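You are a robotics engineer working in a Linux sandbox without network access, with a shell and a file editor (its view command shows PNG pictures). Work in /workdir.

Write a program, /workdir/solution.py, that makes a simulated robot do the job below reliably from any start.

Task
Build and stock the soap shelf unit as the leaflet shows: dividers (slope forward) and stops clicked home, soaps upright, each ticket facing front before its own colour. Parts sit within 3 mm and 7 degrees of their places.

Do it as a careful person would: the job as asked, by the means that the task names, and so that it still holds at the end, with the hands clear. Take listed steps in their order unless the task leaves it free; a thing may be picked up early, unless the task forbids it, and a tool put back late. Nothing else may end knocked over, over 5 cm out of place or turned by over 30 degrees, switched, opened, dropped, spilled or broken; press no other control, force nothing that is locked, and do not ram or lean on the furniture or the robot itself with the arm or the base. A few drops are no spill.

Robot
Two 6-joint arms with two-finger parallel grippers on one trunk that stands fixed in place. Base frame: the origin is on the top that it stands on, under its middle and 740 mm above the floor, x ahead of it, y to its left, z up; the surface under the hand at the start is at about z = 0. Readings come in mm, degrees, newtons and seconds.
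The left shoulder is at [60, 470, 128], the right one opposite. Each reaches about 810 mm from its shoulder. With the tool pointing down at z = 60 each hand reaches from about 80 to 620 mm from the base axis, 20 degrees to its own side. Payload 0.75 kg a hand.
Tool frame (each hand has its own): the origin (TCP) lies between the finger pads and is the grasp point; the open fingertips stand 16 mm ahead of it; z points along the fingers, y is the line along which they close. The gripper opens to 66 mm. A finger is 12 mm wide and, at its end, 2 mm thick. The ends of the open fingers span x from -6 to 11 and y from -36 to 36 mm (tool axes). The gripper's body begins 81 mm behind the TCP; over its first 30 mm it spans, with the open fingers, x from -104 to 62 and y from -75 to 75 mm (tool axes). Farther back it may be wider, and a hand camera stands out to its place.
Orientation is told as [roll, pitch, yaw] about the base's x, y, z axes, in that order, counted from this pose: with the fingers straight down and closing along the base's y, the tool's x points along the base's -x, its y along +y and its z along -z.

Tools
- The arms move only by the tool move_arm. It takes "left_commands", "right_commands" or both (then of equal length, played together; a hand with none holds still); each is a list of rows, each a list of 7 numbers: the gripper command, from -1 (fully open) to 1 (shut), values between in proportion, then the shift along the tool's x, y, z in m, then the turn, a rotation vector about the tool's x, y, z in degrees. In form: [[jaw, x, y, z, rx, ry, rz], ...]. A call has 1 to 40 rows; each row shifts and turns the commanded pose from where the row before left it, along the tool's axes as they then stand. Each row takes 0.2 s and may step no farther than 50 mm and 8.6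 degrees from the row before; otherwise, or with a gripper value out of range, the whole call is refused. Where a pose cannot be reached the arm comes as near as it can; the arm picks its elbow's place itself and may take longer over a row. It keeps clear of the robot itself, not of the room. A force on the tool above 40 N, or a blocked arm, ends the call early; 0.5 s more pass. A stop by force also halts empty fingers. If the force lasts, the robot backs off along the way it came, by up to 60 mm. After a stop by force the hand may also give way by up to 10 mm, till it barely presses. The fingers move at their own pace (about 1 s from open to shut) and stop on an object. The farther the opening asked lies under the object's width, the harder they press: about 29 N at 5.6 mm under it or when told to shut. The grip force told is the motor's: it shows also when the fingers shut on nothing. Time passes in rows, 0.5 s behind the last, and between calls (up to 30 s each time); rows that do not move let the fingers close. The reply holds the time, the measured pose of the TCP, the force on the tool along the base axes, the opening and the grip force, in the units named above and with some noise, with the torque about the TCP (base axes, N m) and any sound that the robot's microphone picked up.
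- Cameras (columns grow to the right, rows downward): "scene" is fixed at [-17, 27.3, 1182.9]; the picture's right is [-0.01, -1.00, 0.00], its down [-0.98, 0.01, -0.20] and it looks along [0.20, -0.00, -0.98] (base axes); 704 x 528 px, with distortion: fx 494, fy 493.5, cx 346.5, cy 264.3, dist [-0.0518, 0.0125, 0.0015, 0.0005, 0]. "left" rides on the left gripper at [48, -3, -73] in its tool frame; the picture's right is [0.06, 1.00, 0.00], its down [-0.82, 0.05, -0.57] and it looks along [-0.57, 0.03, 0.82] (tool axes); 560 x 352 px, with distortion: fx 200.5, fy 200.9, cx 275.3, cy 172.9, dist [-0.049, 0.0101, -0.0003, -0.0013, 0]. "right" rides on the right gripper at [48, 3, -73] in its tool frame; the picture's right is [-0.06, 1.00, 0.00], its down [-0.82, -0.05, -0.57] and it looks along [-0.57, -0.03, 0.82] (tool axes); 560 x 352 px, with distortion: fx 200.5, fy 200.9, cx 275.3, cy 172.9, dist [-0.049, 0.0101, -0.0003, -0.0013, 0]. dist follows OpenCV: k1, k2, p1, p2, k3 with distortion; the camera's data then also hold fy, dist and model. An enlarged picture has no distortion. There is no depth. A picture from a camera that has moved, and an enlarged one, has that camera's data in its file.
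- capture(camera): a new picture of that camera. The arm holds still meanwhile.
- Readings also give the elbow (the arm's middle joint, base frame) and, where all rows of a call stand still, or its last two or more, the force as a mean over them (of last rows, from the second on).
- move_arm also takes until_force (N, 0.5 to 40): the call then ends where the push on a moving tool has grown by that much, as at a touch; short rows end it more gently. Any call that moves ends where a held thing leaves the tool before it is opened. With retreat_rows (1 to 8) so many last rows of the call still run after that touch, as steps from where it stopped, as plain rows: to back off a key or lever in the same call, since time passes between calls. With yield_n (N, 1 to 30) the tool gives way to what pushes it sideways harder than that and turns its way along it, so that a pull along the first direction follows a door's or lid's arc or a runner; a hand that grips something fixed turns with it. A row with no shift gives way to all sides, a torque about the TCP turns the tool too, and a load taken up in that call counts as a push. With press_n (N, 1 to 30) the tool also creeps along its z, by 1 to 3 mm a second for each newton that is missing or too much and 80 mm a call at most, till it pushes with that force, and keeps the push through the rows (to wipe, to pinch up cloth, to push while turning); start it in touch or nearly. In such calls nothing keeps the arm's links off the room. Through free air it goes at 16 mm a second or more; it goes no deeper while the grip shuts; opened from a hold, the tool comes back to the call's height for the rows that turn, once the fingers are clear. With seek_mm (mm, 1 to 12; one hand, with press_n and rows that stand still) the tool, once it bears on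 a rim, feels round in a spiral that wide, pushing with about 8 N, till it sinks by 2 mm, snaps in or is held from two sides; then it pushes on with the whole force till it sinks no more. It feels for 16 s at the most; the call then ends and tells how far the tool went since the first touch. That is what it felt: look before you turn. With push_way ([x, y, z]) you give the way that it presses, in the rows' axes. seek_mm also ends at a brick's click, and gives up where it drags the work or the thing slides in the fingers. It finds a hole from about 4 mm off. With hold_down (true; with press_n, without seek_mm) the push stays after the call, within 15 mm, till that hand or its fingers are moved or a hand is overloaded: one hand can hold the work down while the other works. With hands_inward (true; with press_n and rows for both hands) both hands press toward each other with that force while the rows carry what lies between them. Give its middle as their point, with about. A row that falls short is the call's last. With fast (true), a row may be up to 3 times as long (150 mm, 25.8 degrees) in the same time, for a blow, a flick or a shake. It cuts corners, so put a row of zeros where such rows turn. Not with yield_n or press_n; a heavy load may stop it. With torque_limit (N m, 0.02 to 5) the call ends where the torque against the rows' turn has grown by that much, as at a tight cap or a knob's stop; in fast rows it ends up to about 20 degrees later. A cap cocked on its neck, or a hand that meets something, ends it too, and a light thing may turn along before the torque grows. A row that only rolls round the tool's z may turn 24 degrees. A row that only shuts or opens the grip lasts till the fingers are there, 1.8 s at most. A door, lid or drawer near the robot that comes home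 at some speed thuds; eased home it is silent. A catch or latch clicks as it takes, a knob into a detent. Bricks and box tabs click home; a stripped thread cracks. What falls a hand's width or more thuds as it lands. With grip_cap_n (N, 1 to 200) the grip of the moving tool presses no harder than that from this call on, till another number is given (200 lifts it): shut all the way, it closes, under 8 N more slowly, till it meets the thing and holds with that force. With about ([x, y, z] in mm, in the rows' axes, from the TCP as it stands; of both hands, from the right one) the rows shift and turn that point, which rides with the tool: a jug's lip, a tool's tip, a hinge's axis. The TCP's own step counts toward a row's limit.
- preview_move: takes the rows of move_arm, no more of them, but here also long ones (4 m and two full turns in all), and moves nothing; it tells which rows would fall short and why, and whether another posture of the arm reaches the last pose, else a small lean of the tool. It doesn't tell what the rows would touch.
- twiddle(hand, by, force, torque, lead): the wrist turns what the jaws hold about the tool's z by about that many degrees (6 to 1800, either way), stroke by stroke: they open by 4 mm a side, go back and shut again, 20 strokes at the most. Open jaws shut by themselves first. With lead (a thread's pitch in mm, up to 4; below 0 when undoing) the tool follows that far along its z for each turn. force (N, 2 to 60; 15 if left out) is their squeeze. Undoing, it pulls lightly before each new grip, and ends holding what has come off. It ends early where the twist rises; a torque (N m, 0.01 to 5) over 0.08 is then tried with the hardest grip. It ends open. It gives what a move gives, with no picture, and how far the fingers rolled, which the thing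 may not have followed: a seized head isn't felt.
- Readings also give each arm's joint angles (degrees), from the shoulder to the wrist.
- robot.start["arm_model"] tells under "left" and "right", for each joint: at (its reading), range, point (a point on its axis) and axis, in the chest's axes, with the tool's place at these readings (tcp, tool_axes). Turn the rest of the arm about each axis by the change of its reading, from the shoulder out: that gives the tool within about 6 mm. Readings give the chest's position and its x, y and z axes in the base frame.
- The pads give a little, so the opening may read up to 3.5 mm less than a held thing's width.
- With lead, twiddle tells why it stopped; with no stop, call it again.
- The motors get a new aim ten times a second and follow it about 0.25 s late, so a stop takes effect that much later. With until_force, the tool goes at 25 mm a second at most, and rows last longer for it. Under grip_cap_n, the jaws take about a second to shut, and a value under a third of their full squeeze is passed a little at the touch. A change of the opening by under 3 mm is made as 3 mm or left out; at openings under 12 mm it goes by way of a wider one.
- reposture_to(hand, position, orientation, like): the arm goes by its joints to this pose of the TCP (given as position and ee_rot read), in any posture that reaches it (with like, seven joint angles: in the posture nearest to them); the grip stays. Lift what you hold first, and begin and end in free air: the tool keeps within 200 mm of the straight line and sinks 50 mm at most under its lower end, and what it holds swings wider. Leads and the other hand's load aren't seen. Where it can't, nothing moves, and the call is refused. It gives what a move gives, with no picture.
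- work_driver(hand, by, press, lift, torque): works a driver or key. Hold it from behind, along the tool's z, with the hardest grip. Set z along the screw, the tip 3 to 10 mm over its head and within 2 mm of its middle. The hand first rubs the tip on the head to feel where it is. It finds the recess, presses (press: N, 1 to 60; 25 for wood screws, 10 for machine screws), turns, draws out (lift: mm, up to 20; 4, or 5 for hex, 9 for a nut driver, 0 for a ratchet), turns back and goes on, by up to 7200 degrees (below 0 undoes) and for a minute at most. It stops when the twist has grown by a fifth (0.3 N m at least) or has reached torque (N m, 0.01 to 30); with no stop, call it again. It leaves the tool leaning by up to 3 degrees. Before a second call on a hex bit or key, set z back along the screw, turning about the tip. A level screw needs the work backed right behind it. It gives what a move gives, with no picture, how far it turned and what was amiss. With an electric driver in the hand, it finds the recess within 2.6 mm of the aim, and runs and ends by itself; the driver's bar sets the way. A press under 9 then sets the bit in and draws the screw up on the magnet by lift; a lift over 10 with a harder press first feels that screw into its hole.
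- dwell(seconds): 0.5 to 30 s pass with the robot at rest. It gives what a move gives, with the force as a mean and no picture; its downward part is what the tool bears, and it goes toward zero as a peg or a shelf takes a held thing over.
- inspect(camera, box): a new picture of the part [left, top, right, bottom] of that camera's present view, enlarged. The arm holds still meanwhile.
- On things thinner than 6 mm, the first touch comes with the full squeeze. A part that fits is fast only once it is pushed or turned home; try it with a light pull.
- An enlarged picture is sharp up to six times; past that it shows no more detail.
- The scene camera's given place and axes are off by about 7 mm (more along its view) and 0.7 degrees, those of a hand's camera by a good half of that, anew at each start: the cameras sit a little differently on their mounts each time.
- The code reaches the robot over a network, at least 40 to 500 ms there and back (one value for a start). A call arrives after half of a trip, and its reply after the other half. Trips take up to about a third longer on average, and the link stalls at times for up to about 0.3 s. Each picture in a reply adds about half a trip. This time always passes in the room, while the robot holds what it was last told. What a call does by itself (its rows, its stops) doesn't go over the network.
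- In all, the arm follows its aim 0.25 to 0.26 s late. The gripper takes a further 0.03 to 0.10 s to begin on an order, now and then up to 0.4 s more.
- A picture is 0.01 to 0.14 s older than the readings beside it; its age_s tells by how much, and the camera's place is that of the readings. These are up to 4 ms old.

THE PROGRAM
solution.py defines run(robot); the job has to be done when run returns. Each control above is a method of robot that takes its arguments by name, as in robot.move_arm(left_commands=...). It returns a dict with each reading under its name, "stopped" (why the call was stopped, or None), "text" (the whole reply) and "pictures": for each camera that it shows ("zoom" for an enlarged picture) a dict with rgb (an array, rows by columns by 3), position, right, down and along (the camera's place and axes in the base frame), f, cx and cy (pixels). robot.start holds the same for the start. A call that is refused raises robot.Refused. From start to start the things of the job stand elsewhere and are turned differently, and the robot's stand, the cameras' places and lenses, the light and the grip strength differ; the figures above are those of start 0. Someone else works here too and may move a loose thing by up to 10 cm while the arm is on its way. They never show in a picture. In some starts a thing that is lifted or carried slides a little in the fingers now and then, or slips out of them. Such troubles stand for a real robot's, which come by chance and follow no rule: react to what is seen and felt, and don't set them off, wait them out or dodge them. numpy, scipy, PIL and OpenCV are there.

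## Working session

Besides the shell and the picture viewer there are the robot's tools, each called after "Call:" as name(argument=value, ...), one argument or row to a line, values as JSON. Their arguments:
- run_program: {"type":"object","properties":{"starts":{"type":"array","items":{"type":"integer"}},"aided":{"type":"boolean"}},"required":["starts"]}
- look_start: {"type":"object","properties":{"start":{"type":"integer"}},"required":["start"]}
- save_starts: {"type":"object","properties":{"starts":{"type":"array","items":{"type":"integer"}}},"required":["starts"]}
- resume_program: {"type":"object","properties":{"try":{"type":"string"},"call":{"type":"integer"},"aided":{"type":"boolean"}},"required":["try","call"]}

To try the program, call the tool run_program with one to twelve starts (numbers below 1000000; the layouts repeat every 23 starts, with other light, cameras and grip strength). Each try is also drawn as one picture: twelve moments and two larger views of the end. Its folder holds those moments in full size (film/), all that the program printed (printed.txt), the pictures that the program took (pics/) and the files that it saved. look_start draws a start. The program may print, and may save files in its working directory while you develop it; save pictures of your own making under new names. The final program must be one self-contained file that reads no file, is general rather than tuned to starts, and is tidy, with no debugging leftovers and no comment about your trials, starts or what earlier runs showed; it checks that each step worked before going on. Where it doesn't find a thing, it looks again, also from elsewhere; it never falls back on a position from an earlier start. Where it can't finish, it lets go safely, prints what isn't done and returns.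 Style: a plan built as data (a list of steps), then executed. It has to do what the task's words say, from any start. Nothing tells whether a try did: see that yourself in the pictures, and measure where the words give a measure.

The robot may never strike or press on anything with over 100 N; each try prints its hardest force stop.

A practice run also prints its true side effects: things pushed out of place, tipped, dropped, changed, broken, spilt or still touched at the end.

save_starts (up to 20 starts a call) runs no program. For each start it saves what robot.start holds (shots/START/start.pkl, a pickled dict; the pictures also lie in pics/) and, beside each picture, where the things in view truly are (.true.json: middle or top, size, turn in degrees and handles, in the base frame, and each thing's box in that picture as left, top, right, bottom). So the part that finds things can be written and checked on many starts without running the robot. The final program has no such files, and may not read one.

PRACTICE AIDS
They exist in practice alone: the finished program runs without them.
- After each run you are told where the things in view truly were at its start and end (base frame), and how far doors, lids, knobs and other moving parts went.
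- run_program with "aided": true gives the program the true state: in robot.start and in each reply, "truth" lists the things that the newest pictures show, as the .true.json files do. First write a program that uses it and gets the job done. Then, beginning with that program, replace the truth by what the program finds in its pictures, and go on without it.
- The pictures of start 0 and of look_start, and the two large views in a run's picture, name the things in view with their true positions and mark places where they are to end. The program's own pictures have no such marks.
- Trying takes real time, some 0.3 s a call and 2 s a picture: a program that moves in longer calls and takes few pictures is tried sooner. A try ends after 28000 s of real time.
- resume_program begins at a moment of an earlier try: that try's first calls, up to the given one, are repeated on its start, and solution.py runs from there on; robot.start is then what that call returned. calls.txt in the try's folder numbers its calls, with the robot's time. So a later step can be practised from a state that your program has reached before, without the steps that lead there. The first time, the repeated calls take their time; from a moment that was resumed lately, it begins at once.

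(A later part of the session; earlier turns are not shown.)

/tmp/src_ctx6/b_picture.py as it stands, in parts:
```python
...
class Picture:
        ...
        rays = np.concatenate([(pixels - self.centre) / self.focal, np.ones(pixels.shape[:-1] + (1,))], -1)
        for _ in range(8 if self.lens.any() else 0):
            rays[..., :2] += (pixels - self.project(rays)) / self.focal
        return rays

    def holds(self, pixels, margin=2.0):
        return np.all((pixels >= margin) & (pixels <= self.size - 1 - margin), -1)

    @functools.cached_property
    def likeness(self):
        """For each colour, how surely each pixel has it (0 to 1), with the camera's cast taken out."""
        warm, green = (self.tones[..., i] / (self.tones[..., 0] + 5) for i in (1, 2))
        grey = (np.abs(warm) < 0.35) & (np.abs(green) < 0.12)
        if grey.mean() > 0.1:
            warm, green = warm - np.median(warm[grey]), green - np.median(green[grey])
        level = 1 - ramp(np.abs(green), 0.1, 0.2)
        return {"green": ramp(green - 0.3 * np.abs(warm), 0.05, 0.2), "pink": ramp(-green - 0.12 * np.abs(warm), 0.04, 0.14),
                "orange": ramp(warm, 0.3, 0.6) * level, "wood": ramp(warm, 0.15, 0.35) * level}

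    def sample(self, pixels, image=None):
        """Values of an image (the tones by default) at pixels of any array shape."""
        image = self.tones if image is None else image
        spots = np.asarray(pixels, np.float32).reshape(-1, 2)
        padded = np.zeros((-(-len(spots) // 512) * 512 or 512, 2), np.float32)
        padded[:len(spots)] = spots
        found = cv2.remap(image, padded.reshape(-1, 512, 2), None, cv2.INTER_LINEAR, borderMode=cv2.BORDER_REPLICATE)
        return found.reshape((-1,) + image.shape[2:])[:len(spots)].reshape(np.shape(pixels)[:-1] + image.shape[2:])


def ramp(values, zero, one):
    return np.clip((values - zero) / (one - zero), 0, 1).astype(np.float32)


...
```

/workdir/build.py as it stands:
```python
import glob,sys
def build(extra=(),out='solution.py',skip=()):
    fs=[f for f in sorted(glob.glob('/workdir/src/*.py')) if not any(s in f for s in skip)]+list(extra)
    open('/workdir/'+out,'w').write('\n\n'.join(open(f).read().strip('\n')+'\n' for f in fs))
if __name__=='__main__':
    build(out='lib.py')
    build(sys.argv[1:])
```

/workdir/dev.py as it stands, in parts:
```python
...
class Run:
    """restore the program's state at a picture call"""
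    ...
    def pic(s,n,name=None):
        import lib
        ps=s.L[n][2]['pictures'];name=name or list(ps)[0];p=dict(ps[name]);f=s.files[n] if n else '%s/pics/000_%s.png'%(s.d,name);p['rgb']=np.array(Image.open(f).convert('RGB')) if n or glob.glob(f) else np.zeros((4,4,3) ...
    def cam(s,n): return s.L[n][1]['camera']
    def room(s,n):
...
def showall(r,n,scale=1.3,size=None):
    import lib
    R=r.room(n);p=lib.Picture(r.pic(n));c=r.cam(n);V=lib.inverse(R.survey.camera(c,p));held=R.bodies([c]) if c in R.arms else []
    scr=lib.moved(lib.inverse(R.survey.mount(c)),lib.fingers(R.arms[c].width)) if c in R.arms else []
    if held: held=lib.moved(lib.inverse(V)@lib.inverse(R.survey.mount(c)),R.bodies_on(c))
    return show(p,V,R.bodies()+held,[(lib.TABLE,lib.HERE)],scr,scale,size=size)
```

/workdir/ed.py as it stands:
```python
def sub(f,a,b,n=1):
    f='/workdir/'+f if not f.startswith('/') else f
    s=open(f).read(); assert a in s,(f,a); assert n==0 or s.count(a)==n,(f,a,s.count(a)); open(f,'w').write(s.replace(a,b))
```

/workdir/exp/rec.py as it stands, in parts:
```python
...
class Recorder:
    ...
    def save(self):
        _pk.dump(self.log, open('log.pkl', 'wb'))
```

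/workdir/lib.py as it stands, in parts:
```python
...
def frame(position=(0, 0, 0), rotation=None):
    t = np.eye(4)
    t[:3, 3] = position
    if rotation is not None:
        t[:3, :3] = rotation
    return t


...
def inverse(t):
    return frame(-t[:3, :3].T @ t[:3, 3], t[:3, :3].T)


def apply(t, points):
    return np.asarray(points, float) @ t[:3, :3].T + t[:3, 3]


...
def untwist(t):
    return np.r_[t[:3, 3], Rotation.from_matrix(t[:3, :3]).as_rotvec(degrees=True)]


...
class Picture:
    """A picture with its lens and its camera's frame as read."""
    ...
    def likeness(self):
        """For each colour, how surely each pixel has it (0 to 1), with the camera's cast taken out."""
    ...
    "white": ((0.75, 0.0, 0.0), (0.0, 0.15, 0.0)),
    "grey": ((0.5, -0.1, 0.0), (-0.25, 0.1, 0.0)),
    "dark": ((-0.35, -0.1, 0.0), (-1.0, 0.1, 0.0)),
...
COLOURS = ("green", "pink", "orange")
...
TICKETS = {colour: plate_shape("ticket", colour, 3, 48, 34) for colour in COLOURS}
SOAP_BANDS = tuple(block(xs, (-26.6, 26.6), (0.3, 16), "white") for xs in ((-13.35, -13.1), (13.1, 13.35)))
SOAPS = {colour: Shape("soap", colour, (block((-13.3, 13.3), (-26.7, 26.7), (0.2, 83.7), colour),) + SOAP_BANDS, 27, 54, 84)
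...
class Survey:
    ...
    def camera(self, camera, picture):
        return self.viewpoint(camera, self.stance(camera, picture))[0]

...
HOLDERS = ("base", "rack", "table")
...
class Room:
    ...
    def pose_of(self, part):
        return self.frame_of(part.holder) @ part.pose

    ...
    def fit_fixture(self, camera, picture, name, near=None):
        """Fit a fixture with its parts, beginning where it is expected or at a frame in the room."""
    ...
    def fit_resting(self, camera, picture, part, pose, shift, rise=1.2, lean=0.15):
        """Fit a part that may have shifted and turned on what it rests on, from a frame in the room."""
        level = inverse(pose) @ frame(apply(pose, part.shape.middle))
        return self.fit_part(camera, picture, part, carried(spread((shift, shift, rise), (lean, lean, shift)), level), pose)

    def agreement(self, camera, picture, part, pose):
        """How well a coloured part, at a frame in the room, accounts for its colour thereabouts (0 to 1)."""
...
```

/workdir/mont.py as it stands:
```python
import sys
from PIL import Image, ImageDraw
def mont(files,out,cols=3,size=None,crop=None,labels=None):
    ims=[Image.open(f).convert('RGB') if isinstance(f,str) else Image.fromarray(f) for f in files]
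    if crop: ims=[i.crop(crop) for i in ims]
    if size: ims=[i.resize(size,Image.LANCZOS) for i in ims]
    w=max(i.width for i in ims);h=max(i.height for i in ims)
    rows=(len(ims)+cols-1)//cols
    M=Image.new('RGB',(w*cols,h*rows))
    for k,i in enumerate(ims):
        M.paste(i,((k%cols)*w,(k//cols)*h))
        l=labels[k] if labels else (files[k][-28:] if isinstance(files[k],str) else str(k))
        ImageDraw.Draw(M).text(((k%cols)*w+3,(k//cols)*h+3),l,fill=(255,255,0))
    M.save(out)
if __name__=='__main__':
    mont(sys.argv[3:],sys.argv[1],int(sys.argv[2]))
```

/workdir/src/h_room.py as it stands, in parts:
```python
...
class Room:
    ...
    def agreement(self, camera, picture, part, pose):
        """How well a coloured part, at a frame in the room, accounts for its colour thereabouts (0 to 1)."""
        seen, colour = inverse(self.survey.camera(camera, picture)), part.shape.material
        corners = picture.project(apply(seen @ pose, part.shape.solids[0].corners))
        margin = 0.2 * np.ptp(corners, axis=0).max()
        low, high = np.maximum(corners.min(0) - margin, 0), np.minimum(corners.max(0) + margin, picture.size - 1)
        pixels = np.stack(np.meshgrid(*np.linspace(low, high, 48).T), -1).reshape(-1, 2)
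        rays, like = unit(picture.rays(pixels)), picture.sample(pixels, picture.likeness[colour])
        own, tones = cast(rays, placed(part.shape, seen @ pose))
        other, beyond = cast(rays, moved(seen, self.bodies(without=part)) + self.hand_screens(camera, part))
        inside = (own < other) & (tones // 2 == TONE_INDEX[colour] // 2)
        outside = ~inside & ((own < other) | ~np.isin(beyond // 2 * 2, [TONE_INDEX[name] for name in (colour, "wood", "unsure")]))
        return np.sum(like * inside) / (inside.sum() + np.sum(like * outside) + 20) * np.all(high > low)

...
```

View /workdir/m1.png

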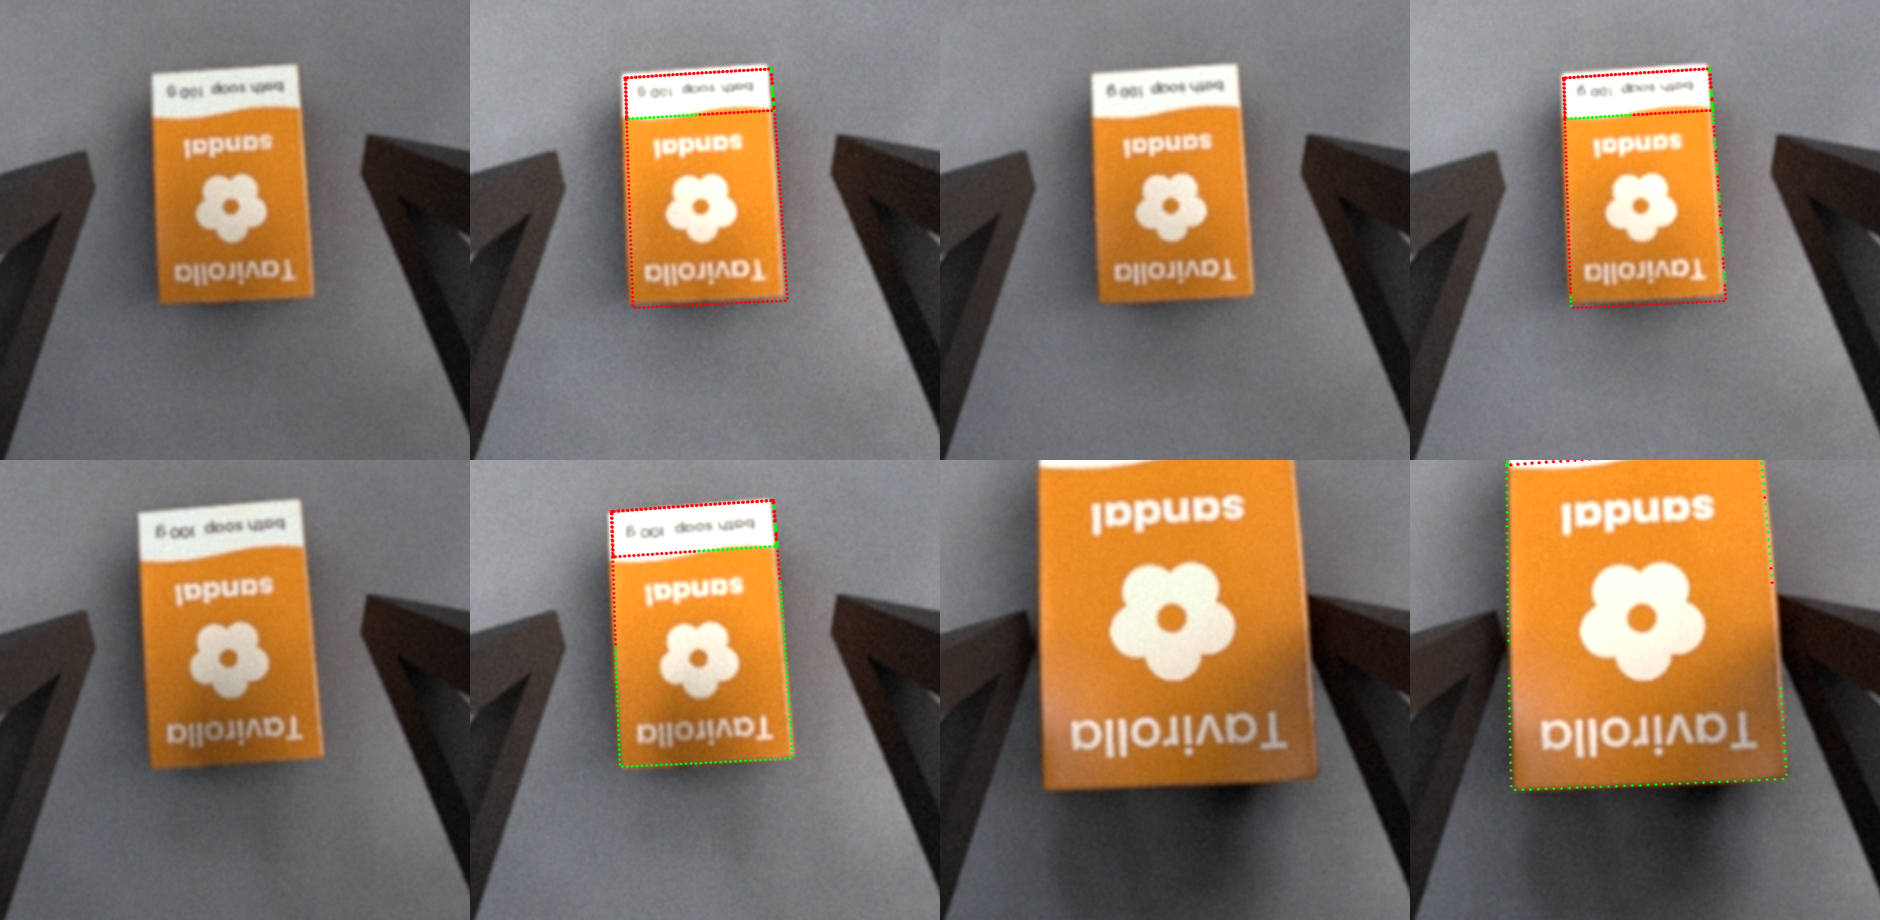

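```bash
cd /workdir && cp lib.py /tmp/lib_old.py && cat > /tmp/e8.py <<'E'
import sys; sys.path.insert(0,'/workdir')
from ed import sub
sub('src/c_models.py',"""    "grey": (""","""    "band": ((0.0, -0.1, 0.0), (0.0, -0.1, 0.0)),
    "grey": (""")
sub('src/c_models.py',"""(0.3, 16), "white")""","""(0.3, 16), "band")""")
E
python3 /tmp/e8.py && python3 build.py && cat > /tmp/q3.py <<'E'
import sys; sys.path.insert(0,'/workdir');sys.path.insert(0,'/tmp')
import importlib,re
import numpy as np
which=sys.argv[1]
if which=='old':
    import lib_old; sys.modules['lib']=lib_old
from dev import *; from lib import *
out={}
for d in ['021_start4','016_start4','016_start14','016_start24','016_start25','016_start30']:
    r=Run(d)
    ns=sorted({int(l.split()[0]) for l in open(r.d+'/log.txt') if '  part soap' in l})
    for n in ns:
        if r.L[n][0]!='capture' or r.cam(n)=='scene':continue
        R=r.room(n);c=r.cam(n);p=Picture(r.pic(n));tool=R.arms[c].tool
        soaps=[q for q in R.parts if q.shape.kind=='soap' and q.holder in HOLDERS]
        if not soaps: continue
        part=min(soaps,key=lambda q:np.linalg.norm((R.pose_of(q)@frame((0,0,60)))[:2,3]-apply(tool,(0,0,25))[:2]))
        pose=R.pose_of(part)
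        if part.holder=='base':
            f=R.fit_fixture(c,p,'base');pose=R.survey.camera(c,p)@f.pose@part.pose
        f=R.fit_resting(c,p,part,pose,6 if part.holder=='table' else 2)
        out[d,n]=(part.holder,part.upright,untwist(inverse(pose)@f.pose),f.share,R.agreement(c,p,part,f.pose))
pickle.dump(out,open('/tmp/q3_%s.pkl'%which,'wb'))
E
python3 /tmp/q3.py old & python3 /tmp/q3.py new; wait; python3 - <<'E'
import pickle,numpy as np
np.set_printoptions(precision=2,suppress=True,linewidth=160)
a,b=(pickle.load(open('/tmp/q3_%s.pkl'%w,'rb')) for w in('old','new'))
for k in a:
    if not a[k][1] or np.abs(a[k][2]-b[k][2]).max()>0.6 or b[k][3]<0.55 or b[k][4]<0.7: print(k,a[k][0],a[k][1],a[k][2],round(a[k][3],2),round(a[k][4],2),'|',b[k][2],round(b[k][3],2),round(b[k][4],2))
for h in('table','base'):
    ks=[k for k in a if a[k][0]==h and a[k][1]]
    print(h,len(ks),np.percentile([a[k][3] for k in ks],[0,10,50]),np.percentile([b[k][3] for k in ks],[0,10,50]),np.mean([b[k][2]-a[k][2] for k in ks],0),np.std([b[k][2]-a[k][2] for k in ks],0))
E
```

```text
('021_start4', 47) table False [-1.33 -1.45 15.1  -0.28  0.03  0.02] 0.55 0.51 | [-0.63 -1.32 -1.35 -0.    0.    0.03] 0.81 0.78
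('021_start4', 57) table False [-1.25 -1.18 14.78 -0.3   0.02  0.01] 0.6 0.51 | [-0.74 -1.06 -1.39 -0.06 -0.    0.01] 0.81 0.78
('021_start4', 67) table False [-1.16 -0.84 14.89 -0.35  0.02  0.02] 0.55 0.51 | [-0.71 -0.71 -1.54 -0.08  0.    0.03] 0.81 0.78
('021_start4', 77) table False [-0.82  0.13 -1.6   0.83  0.01 -0.01] 0.47 0.78 | [-0.5  -0.75 -1.6  -0.    0.01  0.02] 0.82 0.78
('021_start4', 79) table False [-0.47 -1.28  0.19 -1.01  0.   -0.  ] 0.42 0.77 | [-0.5  -1.12  0.21 -0.88  0.    0.02] 0.81 0.77
('021_start4', 81) table False [-0.46  0.51  0.09  0.16  0.02  0.  ] 0.46 0.79 | [-0.25  0.48  0.08  0.11 -0.01  0.04] 0.76 0.78
('016_start24', 502) table True [ 0.12 -0.19 -0.1  -0.04 -0.   -0.48] 0.77 0.68 | [ 0.12 -0.19 -0.1  -0.04 -0.   -0.48] 0.77 0.68
('016_start24', 504) table True [ 0.11  0.46  0.48  0.07 -0.03  0.09] 0.72 0.59 | [ 0.11  0.46  0.48  0.07 -0.03  0.09] 0.72 0.59
('016_start24', 513) base True [-0.  0.  0. -0.  0. -0.] 0.0 0.0 | [-0.  0.  0. -0.  0. -0.] 0.0 0.0
('016_start24', 519) table True [ 0.08 -0.16  0.09 -0.01  0.   -0.02] 0.86 0.7 | [ 0.08 -0.16  0.09 -0.01  0.   -0.02] 0.86 0.7
('016_start24', 522) table True [ 0.11 -0.37 -0.42 -0.02  0.02  0.32] 0.74 0.59 | [ 0.11 -0.37 -0.42 -0.02  0.02  0.32] 0.74 0.59
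('016_start24', 531) base True [-0.  0. -0.  0. -0.  0.] 0.0 0.0 | [-0.  0. -0.  0. -0.  0.] 0.0 0.0
table 108 [0.54 0.62 0.73] [0.66 0.83 0.96] [-0.03 -0.    0.04 -0.    0.02  0.02] [0.23 0.06 0.07 0.03 0.1  0.11]
base 39 [0.   0.74 0.87] [0.   0.74 0.88] [ 0.    0.    0.01 -0.   -0.   -0.  ] [0.04 0.03 0.05 0.01 0.01 0.05]
```

```bash
cd /workdir && grep -n "NOT SHOWN" runs/016*/log.txt; python3 - <<'E'
import pickle,numpy as np
b=pickle.load(open('/tmp/q3_new.pkl','rb'))
print(sorted(round(v[4],2) for v in b.values())[:20])
E
cat > /tmp/q2.py <<'E'
import sys; sys.path.insert(0,'/workdir')
from dev import *; from lib import *
r=Run('016_start24')
ims=[]
for n in (502,504,522):
    p=Picture(r.pic(n));im=showall(r,n,1.2);lk=[cv2.resize((p.likeness[c]*255).astype(np.uint8),None,fx=1.2,fy=1.2) for c in COLOURS]
    ims.append(np.hstack([im,np.dstack([lk[1],lk[0],lk[2]])]))
Image.fromarray(np.vstack(ims)).save('m1.png')
E
python3 /tmp/q2.py
```

```text
runs/016_start24/log.txt:590: 504   759 NOT SHOWN 0.69 0.59
runs/016_start24/log.txt:603: 513   776 NOT SHOWN 0.11 0.00
runs/016_start24/log.txt:614: 522   795 NOT SHOWN 0.73 0.59
runs/016_start24/log.txt:627: 531   812 NOT SHOWN 0.12 0.00
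runs/016_start8/log.txt:880: 806   991 NOT SHOWN 0.38 
runs/016_start8/log.txt:1087: 997  1215 NOT SHOWN 0.30 
runs/016_start8/log.txt:1097:1005  1231 NOT SHOWN 0.26 
runs/016_start8/log.txt:1137:1048  1291 NOT SHOWN 0.19 
runs/016_start8/log.txt:1147:1056  1304 NOT SHOWN 0.21 
[np.float64(0.0), np.float64(0.0), np.float64(0.59), np.float64(0.59), np.float64(0.68), np.float64(0.7), np.float64(0.73), np.float64(0.75), np.float64(0.76), np.float64(0.77), np.float64(0.77), np.float64(0.78), np.float64(0.78), np.float64(0.78), np.float64(0.78), np.float64(0.78), np.float64(0.78), np.float64(0.78), np.float64(0.78), np.float64(0.78)]
```

View /workdir/m1.png

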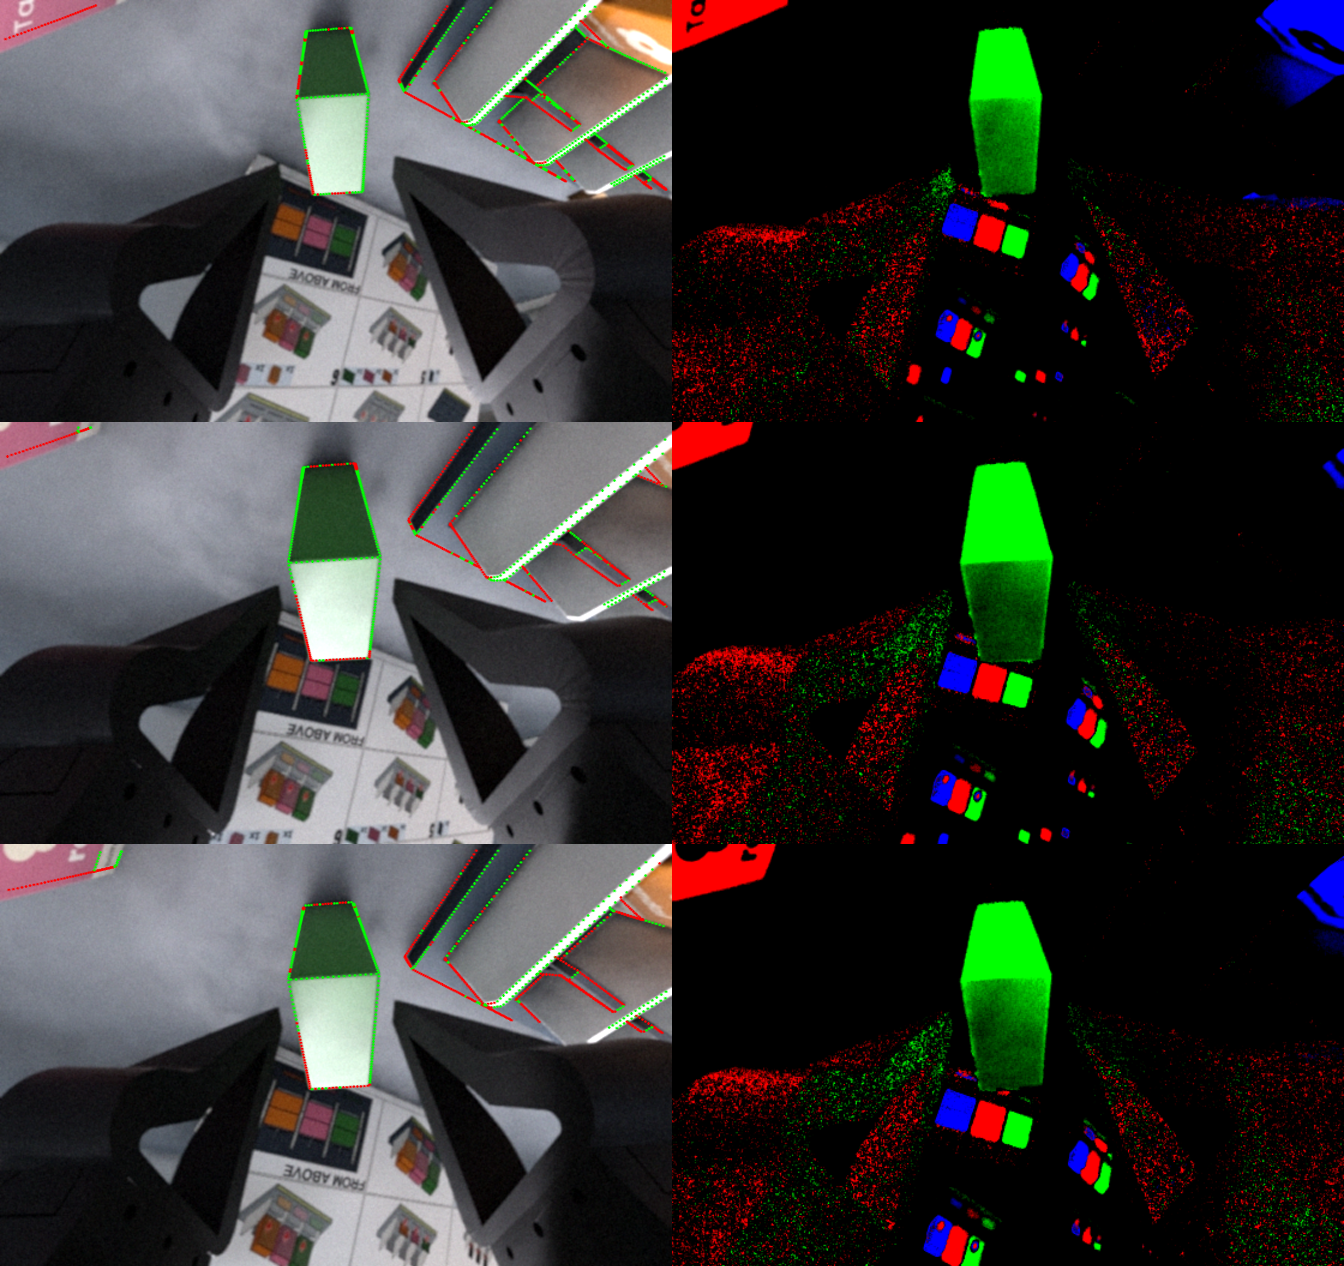

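```bash
cd /workdir && sed -n 578,660p runs/016_start24/log.txt | cut -c1-170
```

```text
 496   742   put [   0.     0.3    0.     0.     0.  -179.3]
 496   742 STEP END front orange soap
 496   742 STEP front green soap
 498   748 soaps [('g', 368, -149, 118), ('g', 268, -234, 105), ('p', 346, -268, 67), ('p', 267, -321, 13), ('o', 82, 15, 167)]
 498   748 HOP right table [ 368.1 -149.2] -> base [-12.  64.] 27/17/16 yaw -90 1.66
 499   755   travel [-0.5 -3.7 -2.9 -0.6  0.6  0.1]
 500   755   part soap [-2.1 -2.5  0.2  0.   0.   0.9] 205 0.85 true-believed [ 3.9 -5.8  0. ] yaw -152.0 tilt 0
 501   757   go [-0.5  0.  -1.5 -0.3  0.5  0.1]
 502   757   part soap [ 0.1 -0.2 -0.1  0.   0.  -0.4] 195 0.76 true-believed [ 0.7 -5.2  0. ] yaw -152.0 tilt 0
 502   757   settle 0 [-0.8  0.1 -1.6 -0.2  0.5 -0.3] -> [-0.8  0.1 -1.6 -0.2  0.5 -0.3]
 503   759   go [-1.9 -0.8 -2.4  0.1  0.1  0.1]
 504   759   part soap [0.1 0.4 0.3 0.1 0.  0.1] 178 0.69 true-believed [ 0.7 -5.4  0. ] yaw -152.0 tilt 0
 504   759 NOT SHOWN 0.69 0.59
 504   759 LOSE Sgreen table [ 371.3 -149.6    0. ]
 504   759 TROUBLE take a soap is not where it was
 504   759 RECOVER
 507   765   fit scene base [ 0.   0.2  0.5 -0.2  0.1  0. ] 2106 0.63
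 509   765   fit scene rack [-0.2  0.7 -0.2  0.  -0.2 -0.3] 458 1.00
 511   765   part soap [-1.3  0.6 -0.8  0.2  0.  -1.5] 302 0.79 true-believed [-0.  -6.3  0. ] yaw -152.0 tilt 0
 511   765   part soap [ 0.2 -2.5  2.1  1.8  0.   0. ] 59 0.10 
 511   765   part soap [-6.1  0.5 -8.  -0.1  9.4  0. ] 146 0.29 true-believed [-18.2   1.1  15. ] yaw -152.0 tilt 0
 511   765 soaps [('g', 268, -234, 105), ('p', 346, -268, 67), ('p', 267, -321, 13), ('o', 82, 15, 167), ('g', 372, -150, 118)]
 512   776   travel [-0.2 -1.7 -1.4 -0.6  0.   0. ]
 513   776   fit right base [ 0.1 -0.6  0.8 -0.2 -0.1 -0.1] 587 0.54
 513   776   part soap [ 4.6  0.5  0.6 -0.8 -2.3 -5.3] 17 0.11 
 513   776 NOT SHOWN 0.11 0.00
 513   776 SEEK False base
 515   783 soaps [('g', 268, -234, 105), ('p', 346, -268, 67), ('p', 267, -321, 13), ('o', 82, 15, 167), ('g', 372, -150, 118)]
 515   783 HOP right table [ 372.2 -150.1] -> base [-12.  64.] 27/17/10 yaw -90 1.78
 516   790   travel [-1.8 -1.  -0.4  0.1 -0.1 -0.1]
 517   790   part soap [0.8 1.2 0.7 0.1 0.  0.3] 139 0.87 true-believed [-0.2 -4.9  0. ] yaw -152.0 tilt 0
 518   792   go [-1.9 -0.2  0.2 -0.1  0.   0.4]
 519   792   part soap [ 0.1 -0.2  0.1  0.   0.   0. ] 166 0.86 true-believed [ 1.1 -5.1  0. ] yaw -152.0 tilt 0
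 520   793   settle 1 [-1.7  0.1  1.3 -0.1  0.1  0.2] -> [-0.1  0.9  1.8  0.  -0.4  0.1]
 521   795   go [-0.8 -0.7 -1.5 -0.4 -0.1 -0.1]
 522   795   part soap [ 0.1 -0.3 -0.3  0.   0.   0.2] 183 0.73 true-believed [ 1.  -5.3  0. ] yaw -152.0 tilt 0
 522   795 NOT SHOWN 0.73 0.59
 522   795 LOSE Sgreen table [ 371.  -149.7    0. ]
 522   795 TROUBLE take a soap is not where it was
 522   795 RECOVER
 525   800   fit scene base [ 0.   0.   0.1 -0.1  0.   0. ] 2116 0.64
 527   800   fit scene rack [ 0.   0.  -0.2  0.  -0.2  0. ] 458 1.00
 529   800   part soap [-1.3  0.5 -1.   0.1  0.  -1.7] 293 0.76 true-believed [ 0.3 -6.1  0. ] yaw -152.0 tilt 0
 529   800   part soap [ 0.4 -3.3  1.9  1.3  0.   0. ] 55 0.09 
 529   800   part soap [-12.7   0.7  -7.1   0.   17.1   0. ] 137 0.26 true-believed [-17.9   1.3  15. ] yaw -152.0 tilt 0
 529   800 soaps [('g', 268, -234, 105), ('p', 346, -268, 67), ('p', 267, -321, 13), ('o', 82, 15, 167), ('g', 372, -150, 118)]
 530   812   travel [-1.1  0.4 -1.2 -0.2  0.2  0.1]
 531   812   fit right base [ 0.2 -0.4  0.5 -0.3 -0.2 -0.1] 654 0.52
 531   812   part soap [ 2.3  0.6 -0.7  0.5 -3.4 -4.1] 18 0.12 
 531   812 NOT SHOWN 0.12 0.00
 531   812 SEEK False base
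 533   819 soaps [('g', 268, -234, 105), ('p', 346, -268, 67), ('p', 267, -321, 13), ('o', 82, 15, 167), ('g', 372, -150, 118)]
 533   819 HOP right table [ 268.5 -234.4] -> base [-12.  64.] 27/17/10 yaw 90 2.99
 534   828   travel [-1.8 -0.6  0.8 -0.1  0.   0. ]
 535   828   part soap [-2.  -3.   0.3  0.1  0.   0.3] 163 1.00 true-believed [ 3.5 -5.6  0. ] yaw 15.0 tilt 0
 536   830   go [-1.3 -0.7 -1.2 -0.2  0.1  0.3]
 537   830   part soap [-0.1  0.2 -0.2 -0.1  0.   0. ] 185 0.99 true-believed [-0.  -4.4  0. ] yaw 15.0 tilt 0
 537   830   settle 0 [-0.1 -0.3 -1.3 -0.2  0.1  0.3] -> [-0.1 -0.3 -1.3 -0.2  0.1  0.3]
 538   832   go [-0.6  0.   0.2  0.  -0.1  0. ]
 539   832   part soap [ 0.1 -0.1 -0.2 -0.2 -0.1  0.1] 251 1.00 true-believed [ 0.2 -4.2  0. ] yaw 15.0 tilt 0
 539   832   settle 0 [ 0.7  0.2  0.6 -0.1 -0.2  0.1] -> [ 0.7  0.2  0.6 -0.1 -0.2  0.1]
 542   837   jaw 0 26.70 8.60 [ 1.3  0.2  0.3 -0.1  0.   0. ]
 543   839   go [ 0.6  0.5  3.2  0.  -0.3 -0.3]
 543   839   held [ 0.  -0.9  0.6 -0.1  0.   0. ]
 544   845   travel [-0.8 -0.3  2.5  0.3  0.  -0.2]
 545   845   fit right base [-0.2  0.  -0.3 -0.2  0.   0. ] 505 0.53
 546   845   hold 26.7 soap [ 0.3 -0.5  1.  -0.3 -0.5  0.5] 204 0.96 true-believed [ 2.1 -5.   0.4] yaw -90.0 tilt 0
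 547   848   go [-0.5 -1.   1.   0.3 -0.1 -0.3]
 548   848   fit right base [ 0.1  0.  -0.3 -0.1 -0.2 -0.1] 513 0.52
 549   848   hold 26.7 soap [ 0.2 -0.1  0.1  0.1 -0.1 -0.2] 205 0.96 true-believed [ 1.3 -4.5  0.4] yaw -90.0 tilt 0
 550   850   settle 1 [ 0.  -1.8  1.   0.1 -0.1 -0.2] -> [ 0.5  0.8  2.5  0.5 -0.3  0. ]
 551   851   go [-1.5 -0.5  0.   0.1  0.  -0.1]
 552   851   fit right base [ 0.3  0.  -0.1  0.  -0.2 -0.1] 554 0.55
 553   854   go [-1.7 -0.5 -2.4 -0.4  0.1  0. ]
 554   854   fit right base [ 0.  -0.1 -0.4 -0.1 -0.1 -0.1] 520 0.49
 555   856   go [-0.4 -0.6 -0.4 -0.4  0.1  0.2]
 556   856   fit right base [-0.1  0.  -0.3 -0.1 -0.1 -0.1] 462 0.48
 557   858   settle 1 [-0.2 -1.6 -0.1 -0.4  0.2  0.2] -> [-0.4  0.1 -0.5 -0.2  0.2 -0.1]
 557   858   seat True (0, 0) 1.66
 559   860   jaw 34 33.70 0.00 [-0.8 -0.4  0.2  0.1 -0.3 -0.1]
 560   862   go [-0.4  0.3  0.3 -0.3  0.1 -0.2]
 561   862   fit right base [ 0.  -0.2  0.8 -0.3 -0.1 -0.2] 707 0.60
 561   862   part soap [0.  0.3 0.4 0.  0.  0.1] 165 0.98 true-believed [ 2.1 -3.4  0. ] yaw -90.0 tilt 0
```

```bash
cd /workdir && cat > /tmp/e9.py <<'E'
import sys; sys.path.insert(0,'/workdir')
from ed import sub
sub('src/b_picture.py','''    def sample(self, pixels, image=None):''','''    @functools.cached_property
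    def glare(self):
        """How surely each pixel is too bright to have a colour (0 to 1)."""
        return ramp(self.tones[..., 0] / np.percentile(self.tones[..., 0], 70), 1.2, 1.5)

    def sample(self, pixels, image=None):''')
sub('src/h_room.py','''        return np.sum(like * inside) / (inside.sum() + np.sum(like * outside) + 20) * np.all(high > low)''',
'''        due = np.maximum(like, 1 - 0.7 * picture.sample(pixels, picture.glare))
        return np.sum(like * inside) / (np.sum(due * inside + like * outside) + 20) * np.all(high > low)''')
E
python3 /tmp/e9.py && python3 build.py && cp /tmp/q3_new.pkl /tmp/q3_old.pkl && python3 /tmp/q3.py new; python3 - <<'E'
import pickle,numpy as np
np.set_printoptions(precision=2,suppress=True,linewidth=160)
a,b=(pickle.load(open('/tmp/q3_%s.pkl'%w,'rb')) for w in('old','new'))
for k in a:
    if b[k][4]<0.8 or a[k][4]<0.75: print(k,a[k][0],a[k][1],round(a[k][4],2),'|',round(b[k][3],2),round(b[k][4],2))
E
cat /tmp/s1.py
```

```text
('021_start4', 18) table True 0.79 | 0.95 0.79
('021_start4', 20) table True 0.8 | 0.98 0.8
('016_start4', 542) table True 0.76 | 0.7 0.76
('016_start4', 544) table True 0.77 | 0.76 0.77
('016_start4', 600) base True 0.75 | 0.86 0.75
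('016_start4', 604) table True 0.79 | 0.95 0.8
('016_start4', 606) table True 0.8 | 0.98 0.8
('016_start14', 558) table True 0.79 | 0.75 0.8
('016_start24', 500) table True 0.73 | 0.84 0.92
('016_start24', 502) table True 0.68 | 0.77 0.9
('016_start24', 504) table True 0.59 | 0.72 0.82
('016_start24', 513) base True 0.0 | 0.0 0.0
('016_start24', 519) table True 0.7 | 0.86 0.9
('016_start24', 522) table True 0.59 | 0.74 0.84
('016_start24', 531) base True 0.0 | 0.0 0.0
('016_start24', 593) base True 0.79 | 0.96 0.79
('016_start25', 598) table True 0.78 | 0.88 0.78
('016_start30', 652) base True 0.78 | 1.0 0.78
import sys,time;sys.path.insert(0,'/workdir')
from dev import *;import lib;from lib import *
# replay find_soaps on logged wide scene pictures; zooms are cut from the wide picture
def fake_zoom(R,wide):
    def zoom(camera,picture,points,margin=6):
        return picture
    R.zoom=zoom
for d in sys.argv[1:]:
    r=Run(d);o=d+':';t=time.time();k=0
    ns=[n for n in r.pics() if r.L[n][0]=='capture' and r.cam(n)=='scene']
    for n in ns[2::3]:
        R=r.room(n)
        if len(R.survey.fixtures)<2: continue
        T=r.L[n][2].get('truth') or []
        wide=Picture(r.pic(n));R.capture=lambda c:wide;fake_zoom(R,wide)
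        known=[p for p in R.parts if p.holder=='table'];R.parts=[p for p in R.parts if p.holder!='table']
        R.find_soaps('scene');got=[p for p in R.parts if p.holder=='table'];k+=1
        errs=[min([np.linalg.norm(apply(g.pose,g.shape.middle)-apply(p.pose,p.shape.middle)) for g in got if g.shape is p.shape]+[999]) for p in known]
        o+=' %d/%d%s(%.0f)'%(len(got),len(known),'L'*sum(not g.upright for g in got),max(errs+[0]))
    print(o,'%.1fs each'%((time.time()-t)/max(k,1)),flush=True)
```

```bash
cd /workdir && python3 /tmp/s1.py 016_start4 016_start24 & cd /workdir && python3 /tmp/s1.py 016_start25 016_start30; wait; python3 build.py exp/trace.py; cp -r src /tmp/src_run22
```

```text
016_start25: 6/0(0) 5/6(279) 6/6(6) 5/6(279) 6/6(6) 6/6(7) 6/6(7) 4/4(7) 1/1(7) 1.9s each
016_start4: 6/0(0) 5/6(348) 6/6(4) 5/6(204) 4/6(349) 6/6(6) 6/6(5) 3/3(4) 2.3s each
016_start30: 6/0(0) 5/6(116) 6/6(4) 5/6(118) 5/6(215) 6/6(5) 6/6(6) 3/3(6) 2.4s each
016_start24: 6/0(0) 4/6(128) 6/6(7) 6/6(7) 6/6(7) 6/6(7) 5/4(7) 5/5(6) 5/4(6) 3/3(7) 1/1(6) 2.1s each
```

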